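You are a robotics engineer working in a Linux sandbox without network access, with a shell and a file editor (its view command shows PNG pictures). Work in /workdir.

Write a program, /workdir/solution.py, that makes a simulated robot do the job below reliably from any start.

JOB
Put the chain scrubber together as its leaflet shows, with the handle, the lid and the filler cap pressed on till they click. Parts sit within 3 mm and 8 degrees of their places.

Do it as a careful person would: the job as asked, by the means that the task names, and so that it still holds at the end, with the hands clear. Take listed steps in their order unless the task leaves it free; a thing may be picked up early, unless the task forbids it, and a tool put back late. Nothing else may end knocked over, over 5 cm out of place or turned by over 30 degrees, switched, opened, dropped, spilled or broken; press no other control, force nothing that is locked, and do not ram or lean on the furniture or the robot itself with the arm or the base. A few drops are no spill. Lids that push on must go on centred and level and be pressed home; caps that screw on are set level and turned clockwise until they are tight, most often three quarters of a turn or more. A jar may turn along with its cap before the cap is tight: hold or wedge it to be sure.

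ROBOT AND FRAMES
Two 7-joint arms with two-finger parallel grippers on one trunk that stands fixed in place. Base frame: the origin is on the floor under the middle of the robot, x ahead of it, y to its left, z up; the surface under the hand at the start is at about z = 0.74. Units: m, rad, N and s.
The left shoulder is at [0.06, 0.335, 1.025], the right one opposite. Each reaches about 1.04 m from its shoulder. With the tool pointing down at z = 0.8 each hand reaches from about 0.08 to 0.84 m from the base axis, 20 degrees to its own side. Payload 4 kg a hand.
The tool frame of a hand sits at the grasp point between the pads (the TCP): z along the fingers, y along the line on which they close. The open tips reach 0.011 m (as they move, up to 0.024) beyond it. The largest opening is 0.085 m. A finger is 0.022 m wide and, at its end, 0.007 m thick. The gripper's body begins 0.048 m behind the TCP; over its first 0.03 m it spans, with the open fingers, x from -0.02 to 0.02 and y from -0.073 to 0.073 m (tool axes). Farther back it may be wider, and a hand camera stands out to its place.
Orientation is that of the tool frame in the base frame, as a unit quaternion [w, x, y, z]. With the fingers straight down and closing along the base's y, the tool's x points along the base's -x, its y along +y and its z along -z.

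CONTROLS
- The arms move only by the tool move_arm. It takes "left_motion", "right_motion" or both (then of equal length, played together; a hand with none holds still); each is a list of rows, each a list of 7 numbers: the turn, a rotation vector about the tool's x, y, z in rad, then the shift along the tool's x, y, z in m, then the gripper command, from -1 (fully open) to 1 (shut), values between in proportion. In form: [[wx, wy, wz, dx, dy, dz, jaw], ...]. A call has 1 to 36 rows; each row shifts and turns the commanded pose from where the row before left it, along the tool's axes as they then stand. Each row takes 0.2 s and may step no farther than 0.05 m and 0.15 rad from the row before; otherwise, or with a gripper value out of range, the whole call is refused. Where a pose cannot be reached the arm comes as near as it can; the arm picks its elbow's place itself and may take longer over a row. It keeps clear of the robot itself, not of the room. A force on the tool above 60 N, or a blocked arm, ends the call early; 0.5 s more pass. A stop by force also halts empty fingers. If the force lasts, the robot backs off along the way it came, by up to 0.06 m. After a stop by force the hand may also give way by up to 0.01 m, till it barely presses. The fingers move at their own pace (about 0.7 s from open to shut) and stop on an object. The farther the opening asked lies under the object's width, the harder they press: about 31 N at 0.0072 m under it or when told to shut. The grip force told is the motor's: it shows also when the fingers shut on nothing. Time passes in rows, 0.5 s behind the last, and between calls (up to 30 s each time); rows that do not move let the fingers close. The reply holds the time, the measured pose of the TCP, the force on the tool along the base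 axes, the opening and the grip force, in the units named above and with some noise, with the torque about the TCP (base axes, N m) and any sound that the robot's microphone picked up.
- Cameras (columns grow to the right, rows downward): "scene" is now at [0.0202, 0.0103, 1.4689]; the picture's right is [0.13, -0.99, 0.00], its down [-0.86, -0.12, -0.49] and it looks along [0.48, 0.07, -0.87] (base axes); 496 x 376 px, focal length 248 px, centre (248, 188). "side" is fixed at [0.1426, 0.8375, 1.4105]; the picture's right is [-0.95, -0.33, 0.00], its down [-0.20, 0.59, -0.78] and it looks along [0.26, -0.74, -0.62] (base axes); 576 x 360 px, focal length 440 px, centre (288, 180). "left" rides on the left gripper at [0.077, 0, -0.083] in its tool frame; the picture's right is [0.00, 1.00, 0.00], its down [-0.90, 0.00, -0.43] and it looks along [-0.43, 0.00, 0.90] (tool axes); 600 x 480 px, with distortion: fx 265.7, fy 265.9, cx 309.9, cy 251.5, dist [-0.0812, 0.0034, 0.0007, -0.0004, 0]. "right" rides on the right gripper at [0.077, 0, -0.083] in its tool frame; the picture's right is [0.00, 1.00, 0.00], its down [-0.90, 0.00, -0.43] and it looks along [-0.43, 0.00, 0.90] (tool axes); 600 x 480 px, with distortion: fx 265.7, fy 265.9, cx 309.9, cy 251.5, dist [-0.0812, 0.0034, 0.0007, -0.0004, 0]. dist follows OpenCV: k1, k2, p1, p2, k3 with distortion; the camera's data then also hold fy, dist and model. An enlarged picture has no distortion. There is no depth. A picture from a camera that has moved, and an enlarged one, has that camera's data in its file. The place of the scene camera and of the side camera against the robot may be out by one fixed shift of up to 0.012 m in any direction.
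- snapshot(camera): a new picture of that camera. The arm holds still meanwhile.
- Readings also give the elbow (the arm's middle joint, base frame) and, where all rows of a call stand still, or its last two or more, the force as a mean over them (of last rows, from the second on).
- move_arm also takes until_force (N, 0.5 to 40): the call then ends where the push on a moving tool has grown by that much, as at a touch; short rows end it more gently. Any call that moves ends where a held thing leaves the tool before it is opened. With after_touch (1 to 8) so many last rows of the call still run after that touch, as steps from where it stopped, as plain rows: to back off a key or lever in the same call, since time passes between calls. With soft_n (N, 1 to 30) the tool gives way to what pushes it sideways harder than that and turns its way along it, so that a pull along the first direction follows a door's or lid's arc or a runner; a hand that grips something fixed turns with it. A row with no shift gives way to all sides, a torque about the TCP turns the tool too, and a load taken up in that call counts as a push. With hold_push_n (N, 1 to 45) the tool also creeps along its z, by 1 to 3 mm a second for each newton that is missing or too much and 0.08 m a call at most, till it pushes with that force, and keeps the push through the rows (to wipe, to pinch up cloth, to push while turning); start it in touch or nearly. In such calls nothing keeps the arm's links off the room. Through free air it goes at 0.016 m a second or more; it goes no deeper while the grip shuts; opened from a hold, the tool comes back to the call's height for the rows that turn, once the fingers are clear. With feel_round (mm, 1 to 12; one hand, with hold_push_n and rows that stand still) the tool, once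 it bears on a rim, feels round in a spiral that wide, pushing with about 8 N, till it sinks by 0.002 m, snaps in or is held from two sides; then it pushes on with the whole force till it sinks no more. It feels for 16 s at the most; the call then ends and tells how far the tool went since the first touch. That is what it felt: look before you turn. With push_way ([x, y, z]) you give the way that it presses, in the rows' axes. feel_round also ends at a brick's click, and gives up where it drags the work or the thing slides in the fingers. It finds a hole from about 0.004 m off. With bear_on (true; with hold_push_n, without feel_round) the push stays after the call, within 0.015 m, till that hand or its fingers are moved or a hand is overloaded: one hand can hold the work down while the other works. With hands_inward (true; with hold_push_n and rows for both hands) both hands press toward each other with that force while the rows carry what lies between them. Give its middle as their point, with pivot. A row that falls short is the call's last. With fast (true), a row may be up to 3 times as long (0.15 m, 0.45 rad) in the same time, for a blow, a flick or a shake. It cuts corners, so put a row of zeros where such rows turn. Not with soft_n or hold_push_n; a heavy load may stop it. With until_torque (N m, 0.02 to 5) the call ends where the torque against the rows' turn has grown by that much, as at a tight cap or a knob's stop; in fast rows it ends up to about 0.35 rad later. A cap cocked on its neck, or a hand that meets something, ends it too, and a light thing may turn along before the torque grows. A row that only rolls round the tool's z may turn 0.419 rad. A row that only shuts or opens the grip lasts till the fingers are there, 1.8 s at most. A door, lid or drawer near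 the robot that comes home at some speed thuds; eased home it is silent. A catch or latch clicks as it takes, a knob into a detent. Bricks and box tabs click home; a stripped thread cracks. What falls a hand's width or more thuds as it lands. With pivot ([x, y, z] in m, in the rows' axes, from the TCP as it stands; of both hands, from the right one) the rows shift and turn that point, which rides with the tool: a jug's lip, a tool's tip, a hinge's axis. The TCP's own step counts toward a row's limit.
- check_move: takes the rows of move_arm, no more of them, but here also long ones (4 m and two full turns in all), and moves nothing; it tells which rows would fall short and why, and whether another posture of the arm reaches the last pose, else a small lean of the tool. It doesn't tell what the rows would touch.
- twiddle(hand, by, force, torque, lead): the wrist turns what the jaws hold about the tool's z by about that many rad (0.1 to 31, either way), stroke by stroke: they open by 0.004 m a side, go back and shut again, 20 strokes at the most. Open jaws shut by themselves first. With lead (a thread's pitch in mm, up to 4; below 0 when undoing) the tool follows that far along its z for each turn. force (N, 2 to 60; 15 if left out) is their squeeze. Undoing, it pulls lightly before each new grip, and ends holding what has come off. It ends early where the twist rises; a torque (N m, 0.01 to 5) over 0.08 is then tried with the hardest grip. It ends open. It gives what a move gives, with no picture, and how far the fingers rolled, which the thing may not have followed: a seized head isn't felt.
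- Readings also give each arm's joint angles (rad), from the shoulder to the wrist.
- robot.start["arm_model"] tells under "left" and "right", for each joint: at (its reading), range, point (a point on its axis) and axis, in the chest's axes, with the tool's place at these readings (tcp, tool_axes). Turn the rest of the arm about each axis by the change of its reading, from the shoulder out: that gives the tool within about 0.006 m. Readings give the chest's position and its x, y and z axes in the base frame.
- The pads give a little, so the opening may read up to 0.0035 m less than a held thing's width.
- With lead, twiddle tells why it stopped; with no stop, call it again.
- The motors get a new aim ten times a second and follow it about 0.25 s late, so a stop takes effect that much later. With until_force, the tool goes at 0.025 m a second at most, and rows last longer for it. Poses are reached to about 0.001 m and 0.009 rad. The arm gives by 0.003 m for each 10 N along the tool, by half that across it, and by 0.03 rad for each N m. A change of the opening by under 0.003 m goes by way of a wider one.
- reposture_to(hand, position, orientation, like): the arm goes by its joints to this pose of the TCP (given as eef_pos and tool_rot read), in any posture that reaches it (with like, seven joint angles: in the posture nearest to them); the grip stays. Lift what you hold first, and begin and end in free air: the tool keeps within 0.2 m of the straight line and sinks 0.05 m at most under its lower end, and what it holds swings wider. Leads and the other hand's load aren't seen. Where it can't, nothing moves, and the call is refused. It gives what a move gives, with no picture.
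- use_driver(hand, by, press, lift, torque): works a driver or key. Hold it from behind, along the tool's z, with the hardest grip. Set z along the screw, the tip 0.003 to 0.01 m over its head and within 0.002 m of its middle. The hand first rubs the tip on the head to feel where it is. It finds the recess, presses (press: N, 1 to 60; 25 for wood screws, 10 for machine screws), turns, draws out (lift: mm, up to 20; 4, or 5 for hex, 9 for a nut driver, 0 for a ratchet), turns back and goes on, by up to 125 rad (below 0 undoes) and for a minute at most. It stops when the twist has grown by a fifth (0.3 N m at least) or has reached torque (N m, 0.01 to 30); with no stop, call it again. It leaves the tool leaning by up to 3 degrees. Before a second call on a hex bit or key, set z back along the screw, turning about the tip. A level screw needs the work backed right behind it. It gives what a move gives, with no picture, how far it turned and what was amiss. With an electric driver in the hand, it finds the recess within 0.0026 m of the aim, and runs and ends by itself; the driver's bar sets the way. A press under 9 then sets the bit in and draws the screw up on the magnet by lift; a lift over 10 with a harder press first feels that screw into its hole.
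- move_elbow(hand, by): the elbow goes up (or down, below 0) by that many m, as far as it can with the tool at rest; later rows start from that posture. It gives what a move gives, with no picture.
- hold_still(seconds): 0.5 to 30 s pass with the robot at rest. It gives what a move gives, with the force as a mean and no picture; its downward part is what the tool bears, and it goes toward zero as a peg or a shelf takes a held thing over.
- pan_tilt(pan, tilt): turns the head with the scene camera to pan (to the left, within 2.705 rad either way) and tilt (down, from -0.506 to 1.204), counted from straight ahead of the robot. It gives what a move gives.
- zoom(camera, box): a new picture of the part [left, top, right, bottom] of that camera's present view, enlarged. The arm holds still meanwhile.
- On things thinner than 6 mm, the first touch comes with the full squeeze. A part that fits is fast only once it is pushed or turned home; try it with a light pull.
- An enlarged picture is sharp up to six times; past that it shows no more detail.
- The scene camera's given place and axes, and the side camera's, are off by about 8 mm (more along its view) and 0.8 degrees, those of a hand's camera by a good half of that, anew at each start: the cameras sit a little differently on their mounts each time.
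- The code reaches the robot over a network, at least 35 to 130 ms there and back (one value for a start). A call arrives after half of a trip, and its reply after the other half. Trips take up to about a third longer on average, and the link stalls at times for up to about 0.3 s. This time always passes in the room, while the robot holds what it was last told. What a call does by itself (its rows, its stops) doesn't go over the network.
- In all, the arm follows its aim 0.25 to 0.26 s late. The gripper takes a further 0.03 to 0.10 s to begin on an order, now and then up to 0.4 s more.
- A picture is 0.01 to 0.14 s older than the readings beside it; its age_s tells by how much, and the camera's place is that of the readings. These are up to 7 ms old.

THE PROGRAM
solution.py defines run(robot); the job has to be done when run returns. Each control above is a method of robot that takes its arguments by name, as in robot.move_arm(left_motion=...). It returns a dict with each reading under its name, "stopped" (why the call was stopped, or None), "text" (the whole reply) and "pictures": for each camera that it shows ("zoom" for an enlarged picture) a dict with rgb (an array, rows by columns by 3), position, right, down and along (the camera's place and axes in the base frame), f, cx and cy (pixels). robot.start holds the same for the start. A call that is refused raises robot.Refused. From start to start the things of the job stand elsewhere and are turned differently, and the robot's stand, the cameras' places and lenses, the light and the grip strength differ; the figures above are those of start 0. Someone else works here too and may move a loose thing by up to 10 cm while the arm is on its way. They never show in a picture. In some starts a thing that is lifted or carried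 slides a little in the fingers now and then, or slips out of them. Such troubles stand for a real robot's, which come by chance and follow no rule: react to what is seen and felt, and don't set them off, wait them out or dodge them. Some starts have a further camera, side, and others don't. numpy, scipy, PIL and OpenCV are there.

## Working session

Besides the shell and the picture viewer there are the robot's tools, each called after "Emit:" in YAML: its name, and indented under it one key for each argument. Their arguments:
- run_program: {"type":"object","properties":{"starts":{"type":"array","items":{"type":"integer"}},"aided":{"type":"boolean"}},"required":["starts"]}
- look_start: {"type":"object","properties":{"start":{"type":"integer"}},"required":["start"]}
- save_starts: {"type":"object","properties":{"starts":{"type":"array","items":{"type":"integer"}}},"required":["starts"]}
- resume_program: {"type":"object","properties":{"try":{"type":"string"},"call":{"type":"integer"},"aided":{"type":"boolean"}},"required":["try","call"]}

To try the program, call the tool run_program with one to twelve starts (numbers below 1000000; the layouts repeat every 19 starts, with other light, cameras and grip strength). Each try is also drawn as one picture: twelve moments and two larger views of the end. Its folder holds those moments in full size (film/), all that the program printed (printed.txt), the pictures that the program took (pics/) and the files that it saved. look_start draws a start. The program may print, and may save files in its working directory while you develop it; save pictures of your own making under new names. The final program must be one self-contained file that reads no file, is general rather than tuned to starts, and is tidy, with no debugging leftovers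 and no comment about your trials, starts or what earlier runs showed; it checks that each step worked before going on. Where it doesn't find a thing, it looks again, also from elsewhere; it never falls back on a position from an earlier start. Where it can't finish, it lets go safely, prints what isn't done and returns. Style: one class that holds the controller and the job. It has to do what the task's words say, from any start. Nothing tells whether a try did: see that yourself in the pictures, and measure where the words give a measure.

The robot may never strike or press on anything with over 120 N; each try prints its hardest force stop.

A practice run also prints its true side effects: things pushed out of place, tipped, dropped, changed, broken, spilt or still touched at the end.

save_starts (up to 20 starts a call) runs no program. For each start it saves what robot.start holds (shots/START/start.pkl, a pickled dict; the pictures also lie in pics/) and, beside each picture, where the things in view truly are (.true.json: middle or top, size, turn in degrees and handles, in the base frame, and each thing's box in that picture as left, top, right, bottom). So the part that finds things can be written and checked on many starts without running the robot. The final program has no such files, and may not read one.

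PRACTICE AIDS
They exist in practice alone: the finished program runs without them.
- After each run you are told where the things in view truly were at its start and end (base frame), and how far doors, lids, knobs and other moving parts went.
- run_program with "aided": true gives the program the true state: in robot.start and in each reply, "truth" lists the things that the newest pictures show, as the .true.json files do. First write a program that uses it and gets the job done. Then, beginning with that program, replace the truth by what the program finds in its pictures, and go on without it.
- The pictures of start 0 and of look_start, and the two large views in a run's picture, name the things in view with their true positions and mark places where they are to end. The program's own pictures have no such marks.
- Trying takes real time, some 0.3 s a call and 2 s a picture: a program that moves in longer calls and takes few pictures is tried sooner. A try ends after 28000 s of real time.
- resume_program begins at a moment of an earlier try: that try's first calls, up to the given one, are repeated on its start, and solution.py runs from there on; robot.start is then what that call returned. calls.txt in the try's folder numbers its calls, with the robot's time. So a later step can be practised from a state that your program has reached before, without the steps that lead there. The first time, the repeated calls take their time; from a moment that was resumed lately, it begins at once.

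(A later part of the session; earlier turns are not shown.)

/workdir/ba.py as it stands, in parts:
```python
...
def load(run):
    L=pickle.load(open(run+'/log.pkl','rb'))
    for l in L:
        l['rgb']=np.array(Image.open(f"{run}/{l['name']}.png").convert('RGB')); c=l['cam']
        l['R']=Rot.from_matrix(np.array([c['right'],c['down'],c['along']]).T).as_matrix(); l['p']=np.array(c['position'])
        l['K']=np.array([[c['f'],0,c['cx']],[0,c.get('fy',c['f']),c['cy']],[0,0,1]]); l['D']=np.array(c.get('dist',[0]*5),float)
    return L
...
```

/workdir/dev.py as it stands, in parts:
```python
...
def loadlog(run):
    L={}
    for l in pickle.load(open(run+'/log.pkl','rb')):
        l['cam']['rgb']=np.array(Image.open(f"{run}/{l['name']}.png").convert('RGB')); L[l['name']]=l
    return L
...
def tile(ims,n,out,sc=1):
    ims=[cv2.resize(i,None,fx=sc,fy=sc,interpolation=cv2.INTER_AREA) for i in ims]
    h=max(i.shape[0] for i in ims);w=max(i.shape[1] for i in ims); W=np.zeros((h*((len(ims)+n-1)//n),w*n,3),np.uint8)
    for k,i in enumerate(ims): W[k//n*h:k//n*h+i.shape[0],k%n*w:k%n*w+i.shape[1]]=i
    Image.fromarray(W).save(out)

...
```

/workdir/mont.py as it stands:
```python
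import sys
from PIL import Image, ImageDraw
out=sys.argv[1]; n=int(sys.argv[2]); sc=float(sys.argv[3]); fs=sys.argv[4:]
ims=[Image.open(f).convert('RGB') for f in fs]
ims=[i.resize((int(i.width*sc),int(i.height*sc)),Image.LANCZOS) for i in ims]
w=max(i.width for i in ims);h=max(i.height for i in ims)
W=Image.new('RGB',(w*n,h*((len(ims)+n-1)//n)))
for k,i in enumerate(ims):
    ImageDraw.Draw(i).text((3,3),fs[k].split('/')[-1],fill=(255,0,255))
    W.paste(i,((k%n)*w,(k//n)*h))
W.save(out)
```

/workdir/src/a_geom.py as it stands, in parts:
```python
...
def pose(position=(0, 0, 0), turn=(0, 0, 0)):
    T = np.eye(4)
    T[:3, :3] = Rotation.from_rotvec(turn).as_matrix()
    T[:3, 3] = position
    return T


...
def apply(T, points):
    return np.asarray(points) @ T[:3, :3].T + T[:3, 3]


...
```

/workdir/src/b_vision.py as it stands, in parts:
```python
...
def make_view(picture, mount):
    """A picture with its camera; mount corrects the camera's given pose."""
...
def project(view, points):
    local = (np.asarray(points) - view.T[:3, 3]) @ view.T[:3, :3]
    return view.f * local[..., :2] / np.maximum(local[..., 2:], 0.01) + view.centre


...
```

View /workdir/start0/pics/000_scene.png

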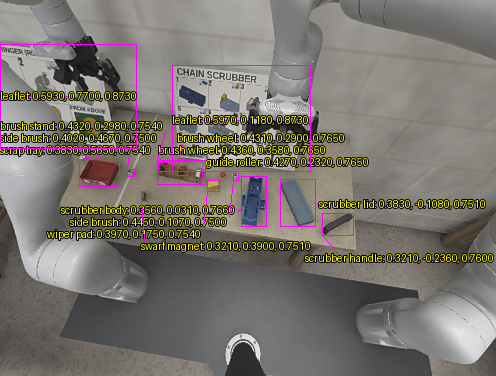

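```bash
cd /workdir && ls runs runs/008_start1 runs/004_start11 runs/006_start11 && python3 mont.py v/a.png 3 1 runs/008_start1/t{5,4,3,2,1,0}.png && python3 -c "
import json
for t in json.load(open('shots/1/pics/000_scene.true.json')): print(t)
" | cut -c1-330
```

```text
runs:
002_start11
003_start11
004_start11
005_start11
006_start11
007_start11
008_start1
008_start13
008_start17
008_start3
008_start5
008_start7

runs/004_start11:
brush0.png
brush0_full.png
brush1.png
brush1_full.png
brush2.png
brush2_full.png
calls.txt
cap0.png
cap0_full.png
cap1.png
cap1_full.png
cap2.png
cap2_full.png
film
film.png
handle0.png
handle0_full.png
handle1.png
handle1_full.png
handle2.png
handle2_full.png
handle3.png
handle3_full.png
lid0.png
lid0_full.png
lid1.png
lid1_full.png
lid2.png
lid2_full.png
lid3.png
lid3_full.png
lidc0.png
lidc1.png
lidc2.png
lidc3.png
lide0.png
lide1.png
lide2.png
lide3.png
log.pkl
mag0.png
mag0_full.png
mag1.png
mag1_full.png
pad0.png
pad0_full.png
pad1.png
pad1_full.png
pics
printed.txt
roller0.png
roller1.png
roller2.png
roller3.png
solution.py
stand0.png
stand1.png
stand2.png
stand3.png
wheel0.png
wheel0_full.png
wheel1.png
wheel1_full.png
wheel2.png
wheel2_full.png
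wheel3.png
wheel3_full.png

runs/006_start11:
b0.png
b0_full.png
b1.png
b10.png
b10_full.png
b1_0.png
b1_1.png
b1_2.png
b1_full.png
b2.png
b2_full.png
b3.png
b3_0.png
b3_1.png
b3_2.png
b3_full.png
b4.png
b4_0.png
b4_1.png
b4_2.png
b4_full.png
b5.png
b5_full.png
b6.png
b6_full.png
b7.png
b7_full.png
b8.png
b8_full.png
b9.png
b9_0.png
b9_1.png
b9_2.png
b9_full.png
calls.txt
end.png
film
film.png
g-1.png
g0.6.png
g0.png
gs.png
log.pkl
pics
printed.txt
solution.py

runs/008_start1:
calls.txt
film
film.png
log.pkl
pics
printed.txt
solution.py
t0.png
t1.png
t2.png
t3.png
t4.png
t5.png
wide.png
time_s
things
```

View /workdir/v/a.png

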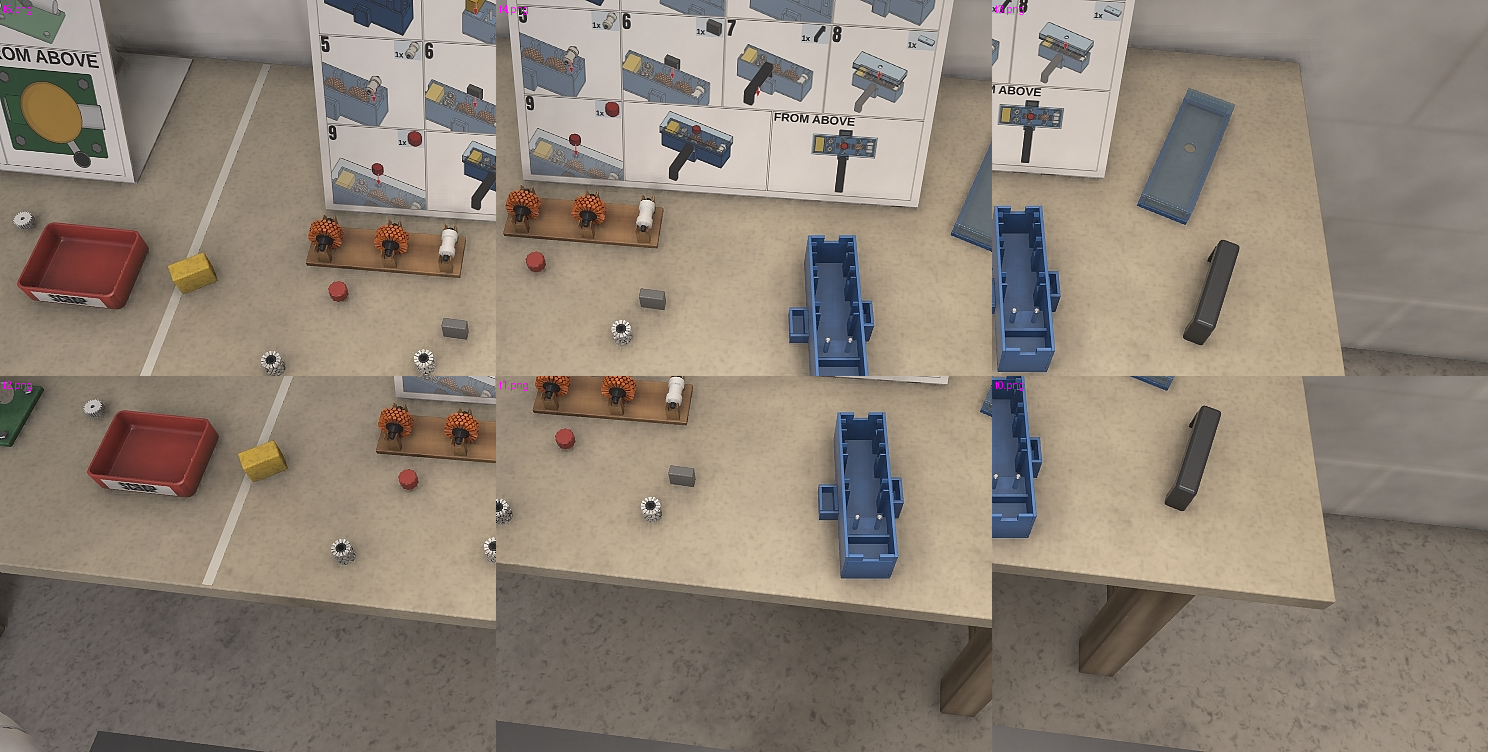

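```bash
cd /workdir && python3 -c "
import json
for t in json.load(open('shots/1/pics/000_scene.true.json'))['things']: print(t)
" | cut -c1-330; cat runs/008_start1/calls.txt | cut -c1-200; python3 -c "
import pickle
s=pickle.load(open('shots/1/start.pkl','rb'))
for k,v in s.items():
    if k not in ('pictures','text','truth'): print(k,v)
for k,v in s['pictures'].items(): print(k,{a:b for a,b in v.items() if a!='rgb'})
"
```

```text
{'name': 'scrubber body', 'centre': [0.402, -0.041, 0.766], 'size': [0.15, 0.077, 0.052], 'yaw': 7.0, 'tilt': 0, 'foot_top_z': [0.74, 0.792], 'box': [277, 178, 301, 224]}
{'name': 'brush wheel', 'centre': [0.493, 0.279, 0.765], 'size': [0.034, 0.034, 0.039], 'yaw': -89.0, 'tilt': 90, 'foot_top_z': [0.745, 0.785], 'box': [205, 158, 214, 167]}
{'name': 'brush wheel', 'centre': [0.495, 0.211, 0.765], 'size': [0.034, 0.034, 0.039], 'yaw': -89.0, 'tilt': 90, 'foot_top_z': [0.745, 0.785], 'box': [222, 161, 231, 170]}
{'name': 'guide roller', 'centre': [0.496, 0.153, 0.765], 'size': [0.016, 0.016, 0.039], 'yaw': -89.0, 'tilt': 90, 'foot_top_z': [0.756, 0.774], 'box': [239, 164, 244, 173]}
{'name': 'side brush', 'centre': [0.35, 0.298, 0.75], 'size': [0.018, 0.018, 0.02], 'yaw': 120.0, 'tilt': 0, 'foot_top_z': [0.74, 0.76], 'box': [189, 192, 195, 199]}
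{'name': 'side brush', 'centre': [0.369, 0.155, 0.75], 'size': [0.018, 0.018, 0.02], 'yaw': -141.0, 'tilt': 0, 'foot_top_z': [0.74, 0.76], 'box': [230, 196, 235, 203]}
{'name': 'wiper pad', 'centre': [0.438, 0.404, 0.754], 'size': [0.021, 0.037, 0.028], 'yaw': -147.0, 'tilt': 0, 'foot_top_z': [0.74, 0.768], 'box': [168, 164, 180, 174]}
{'name': 'swarf magnet', 'centre': [0.408, 0.132, 0.751], 'size': [0.024, 0.01, 0.022], 'yaw': -92.0, 'tilt': 0, 'foot_top_z': [0.74, 0.762], 'box': [238, 188, 245, 194]}
{'name': 'scrubber handle', 'centre': [0.423, -0.224, 0.76], 'size': [0.02, 0.098, 0.041], 'yaw': -108.0, 'tilt': 0, 'foot_top_z': [0.74, 0.781], 'box': [334, 193, 352, 222]}
{'name': 'scrubber lid', 'centre': [0.59, -0.211, 0.751], 'size': [0.157, 0.053, 0.023], 'yaw': 160.0, 'tilt': 0, 'foot_top_z': [0.74, 0.763], 'box': [325, 151, 355, 188]}
{'name': 'filler cap', 'centre': [0.436, 0.255, 0.748], 'size': [0.018, 0.018, 0.017], 'yaw': 99.0, 'tilt': 0, 'foot_top_z': [0.74, 0.757]}
{'name': 'brush stand', 'centre': [0.494, 0.219, 0.754], 'size': [0.16, 0.048, 0.029], 'yaw': -89.0, 'tilt': 0, 'foot_top_z': [0.74, 0.769], 'box': [203, 157, 246, 177]}
{'name': 'scrap tray', 'centre': [0.433, 0.515, 0.754], 'size': [0.1, 0.08, 0.028], 'yaw': -90.0, 'tilt': 0, 'foot_top_z': [0.74, 0.768], 'box': [128, 152, 163, 177]}
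{'name': 'leaflet', 'centre': [0.642, 0.088, 0.873], 'size': [0.42, 0.193, 0.265], 'yaw': -88.0, 'tilt': 0, 'foot_top_z': [0.74, 1.005], 'box': [210, 71, 316, 173]}
{'name': 'new gear', 'centre': [0.483, 0.605, 0.746], 'size': [0.017, 0.016, 0.012], 'yaw': -90.0, 'tilt': 0, 'foot_top_z': [0.74, 0.752]}
{'name': 'leaflet', 'centre': [0.644, 0.72, 0.873], 'size': [0.42, 0.193, 0.265], 'yaw': -90.0, 'tilt': 0, 'foot_top_z': [0.74, 1.005], 'box': [48, 44, 179, 144]}
1 1.2 s move_arm
2 3.7 s move_arm
3 4.4 s move_arm
4 8.4 s move_arm
5 9.5 s pan_tilt
6 9.6 s snapshot
7 9.7 s zoom
8 9.9 s zoom
9 10.0 s zoom
10 10.2 s zoom
11 10.3 s zoom
12 10.5 s zoom
stopped None
time_s 0.0
left_eef_pos [0.5262, 0.3731, 1.0084]
left_tool_rot [0.0, 0.0, 1.0, 0.0]
left_ft_force [0.1, 0.4, -0.2]
left_wrist_torque [-0.01, 0.01, 0.0]
left_finger_gap 0.0854
left_gripper_force 0.0
left_joint angles [0.476, 0.511, 0.916, 1.482, -0.408, 1.349, -2.674]
left_elbow [0.2493, 0.242, 1.3884]
right_eef_pos [0.3756, -0.0221, 1.0101]
right_tool_rot [0.002, 0.0, 1.0, -0.001]
right_ft_force [0.8, -0.6, 0.7]
right_wrist_torque [-0.01, 0.03, -0.07]
right_finger_gap 0.0851
right_gripper_force 0.1
right_joint angles [0.717, 0.349, -0.079, 1.55, 0.031, 1.243, 2.342]
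right_elbow [0.1732, -0.2394, 1.4209]
chest position [0.0001, -0.0001, 1.0248]
chest axes [[1.0, 0.0, 0.0], [0.0, 1.0, 0.0], [0.0, 0.0, 1.0]]
head pan, tilt [0.236, 1.058]
arm_model {'left': {'at': [0.47665, 0.51086, 0.91612, 1.48196, -0.40876, 1.34984, -2.67437], 'range': [[-3.05433, 3.05433], [-2.19911, 2.19911], [-3.05433, 3.05433], [0.03491, 2.53073], [-3.05433, 3.05433], [-2.04204, 2.04204], [-3.05433, 3.05433]], 'point': [[0.06, 0.33, -0.1284], [0.0625, 0.3348, 0.0], [0.1568, 0.2933, 0.1835], [0.2503, 0.2406, 0.3646], [0.434, 0.3267, 0.3164], [0.5264, 0.3731, 0.2932], [0.5265, 0.3729, 0.1257]], 'axis': [[0.0, 0.0, -1.0], [0.4587, 0.8886, 0.0], [0.4345, -0.2243, 0.8723], [-0.3355, 0.8585, 0.3878], [0.8711, 0.4394, -0.2192], [-0.4504, 0.8928, 0.0], [0.0001, 0.0, -1.0]], 'slides': [False, False, False, False, False, False, False], 'tcp': [0.5265, 0.3729, -0.0163], 'tool_axes': [[-1.0, 0.0, -0.0001], [0.0, 1.0, 0.0], [0.0001, 0.0, -1.0]]}, 'right': {'at': [0.71646, 0.34872, -0.07802, 1.55003, 0.03124, 1.24215, 2.34171], 'range': [[-3.05433, 3.05433], [-2.19911, 2.19911], [-3.05433, 3.05433], [0.03491, 2.53073], [-3.05433, 3.05433], [-2.04204, 2.04204], [-3.05433, 3.05433]], 'point': [[0.06, -0.33, -0.1284], [0.0635, -0.3341, 0.0], [0.1219, -0.2916, 0.1977], [0.1716, -0.2399, 0.3956], [0.3048, -0.094, 0.3288], [0.3747, -0.022, 0.2948], [0.3751, -0.0221, 0.1274]], 'axis': [[0.0, 0.0, 1.0], [-0.6567, 0.7541, 0.0], [-0.2577, -0.2244, -0.9398], [-0.7099, 0.7038, 0.0266], [-0.6606, -0.6785, 0.3211], [-0.7172, 0.6969, -0.003], [-0.0033, 0.0009, 1.0]], 'slides': [False, False, False, False, False, False, False], 'tcp': [0.3756, -0.0222, -0.0147], 'tool_axes': [[-1.0, 0.0, -0.0033], [0.0, 1.0, -0.0009], [0.0033, -0.0009, -1.0]]}}
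scene {'position': array([0.0189, 0.018 , 1.469 ]), 'right': array([ 0.2338, -0.9723,  0.    ]), 'down': array([-0.847 , -0.2037, -0.4911]), 'along': array([ 0.4775,  0.1148, -0.8711]), 'f': 223.2, 'cx': 248.0, 'cy': 188.0, 'age_s': 0.049}
right {'position': array([ 0.2977, -0.0219,  1.093 ]), 'right': array([-0.0012,  1.    , -0.    ]), 'down': array([0.9015, 0.001 , 0.4329]), 'along': array([ 4.329e-01,  5.000e-04, -9.015e-01]), 'f': 265.7, 'cx': 309.9, 'cy': 251.5, 'fy': 265.9, 'dist': array([-0.0812,  0.0034,  0.0007, -0.0004,  0.    ]), 'model': 'radial', 'age_s': 0.027}
left {'position': array([0.4498, 0.3723, 1.0913]), 'right': array([-1.1e-03,  1.0e+00,  6.0e-04]), 'down': array([9.026e-01, 7.000e-04, 4.304e-01]), 'along': array([ 0.4304,  0.001 , -0.9026]), 'f': 265.7, 'cx': 309.9, 'cy': 251.5, 'fy': 265.9, 'dist': array([-0.0812,  0.0034,  0.0007, -0.0004,  0.    ]), 'model': 'radial', 'age_s': 0.045}
side {'position': array([0.1456, 0.9767, 1.7487]), 'right': array([-0.945 , -0.3271,  0.    ]), 'down': array([-0.2377,  0.6867, -0.687 ]), 'along': array([ 0.2247, -0.6492, -0.7267]), 'f': 494.5, 'cx': 288.0, 'cy': 180.0, 'age_s': 0.03}
```

```bash
cd /workdir && python3 mont.py v/a.png 4 0.66 runs/004_start11/{brush0,cap0,handle0,lid0,mag0,pad0,roller0,wheel0,wheel0_full,stand0}.png runs/006_start11/{b0,g0}.png
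```

```text
(no output)
```

View /workdir/v/a.png

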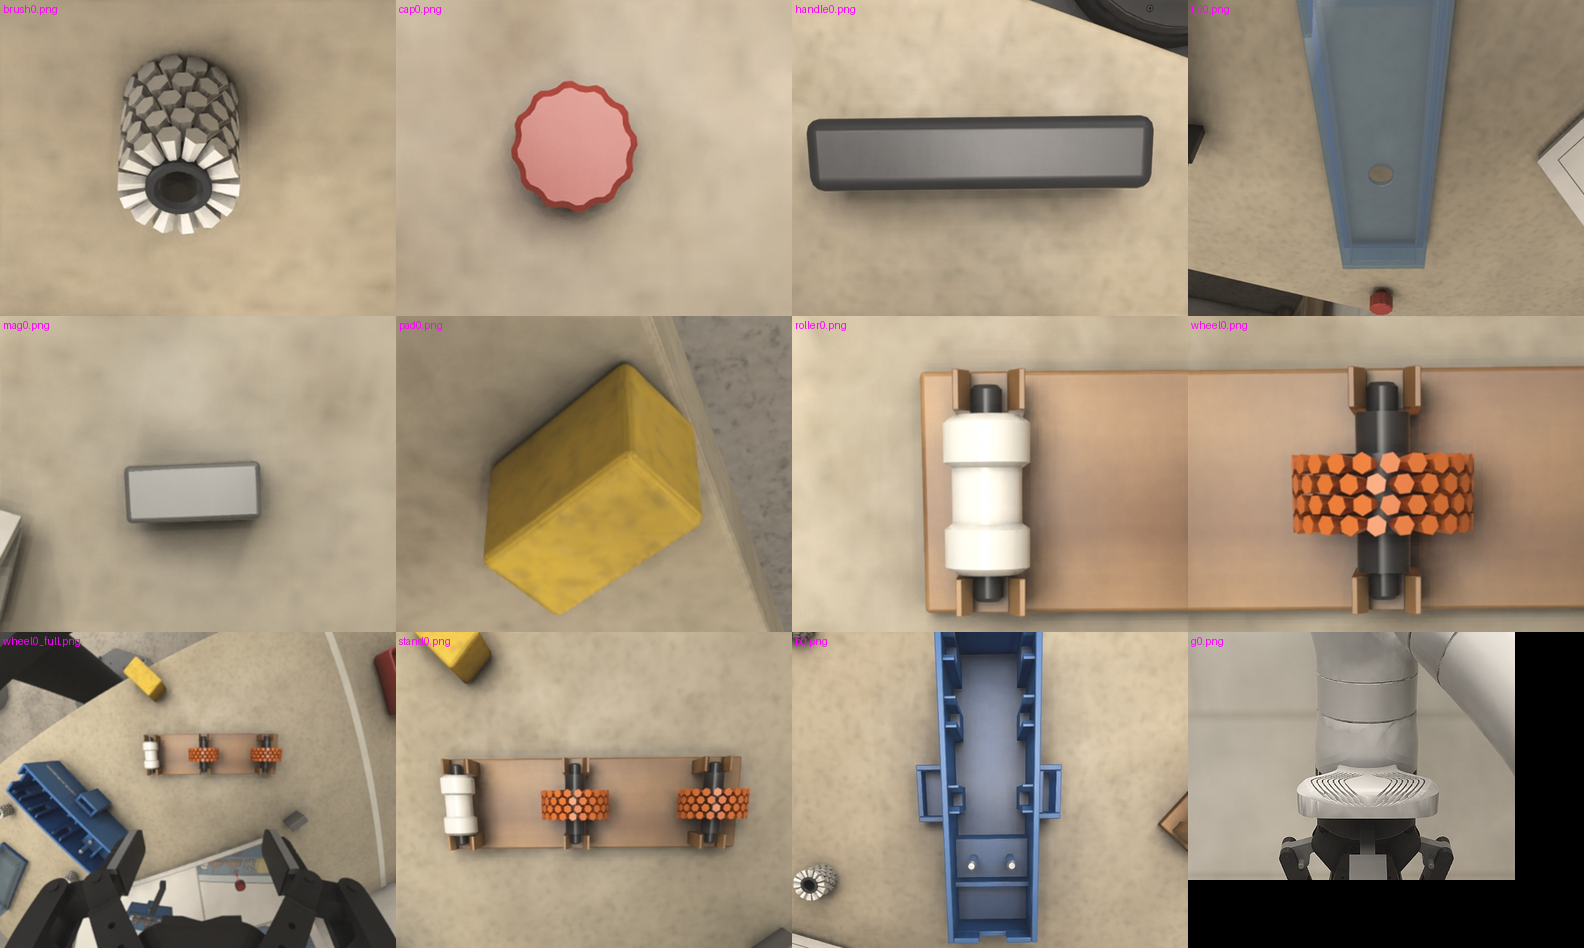

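```bash
cd /workdir && cat > t6.py <<'E'
from dev import *
ims=[]
for s in (1,3,5):
    st=pickle.load(open(f'shots/{s}/start.pkl','rb')); truth=json.load(open(f'shots/{s}/pics/000_scene.true.json'))['things']
    L=loadlog(f'runs/008_start{s}')
    for p in (st['pictures'].get('side'),L['wide']['cam']):
        if p is None: ims.append(np.zeros((10,10,3),np.uint8)); continue
        v=make_view(p,np.eye(4)); im=cv2.resize(p['rgb'],None,fx=1.5,fy=1.5)
        for t in truth:
            if t['name']=='leaflet':
                T=pose((*t['centre'][:2],0.74),(0,0,np.radians(t['yaw']+90)))@at(-96.5)
                for x,z,c in ((0,0,(255,0,0)),(193,0,(255,0,0)),(100,265,(0,255,0)),(134,265,(0,0,255)),(186,265,(255,0,255))):
                    for y in (-210,210):
                        u=project(v,apply(T,np.array([x,y,z])*MM))*1.5; cv2.circle(im,(int(u[0]),int(u[1])),2,c,-1)
        ims.append(im[:400])
tile(ims,2,'v/a.png')
E
python3 t6.py
```

```text
(no output)
```

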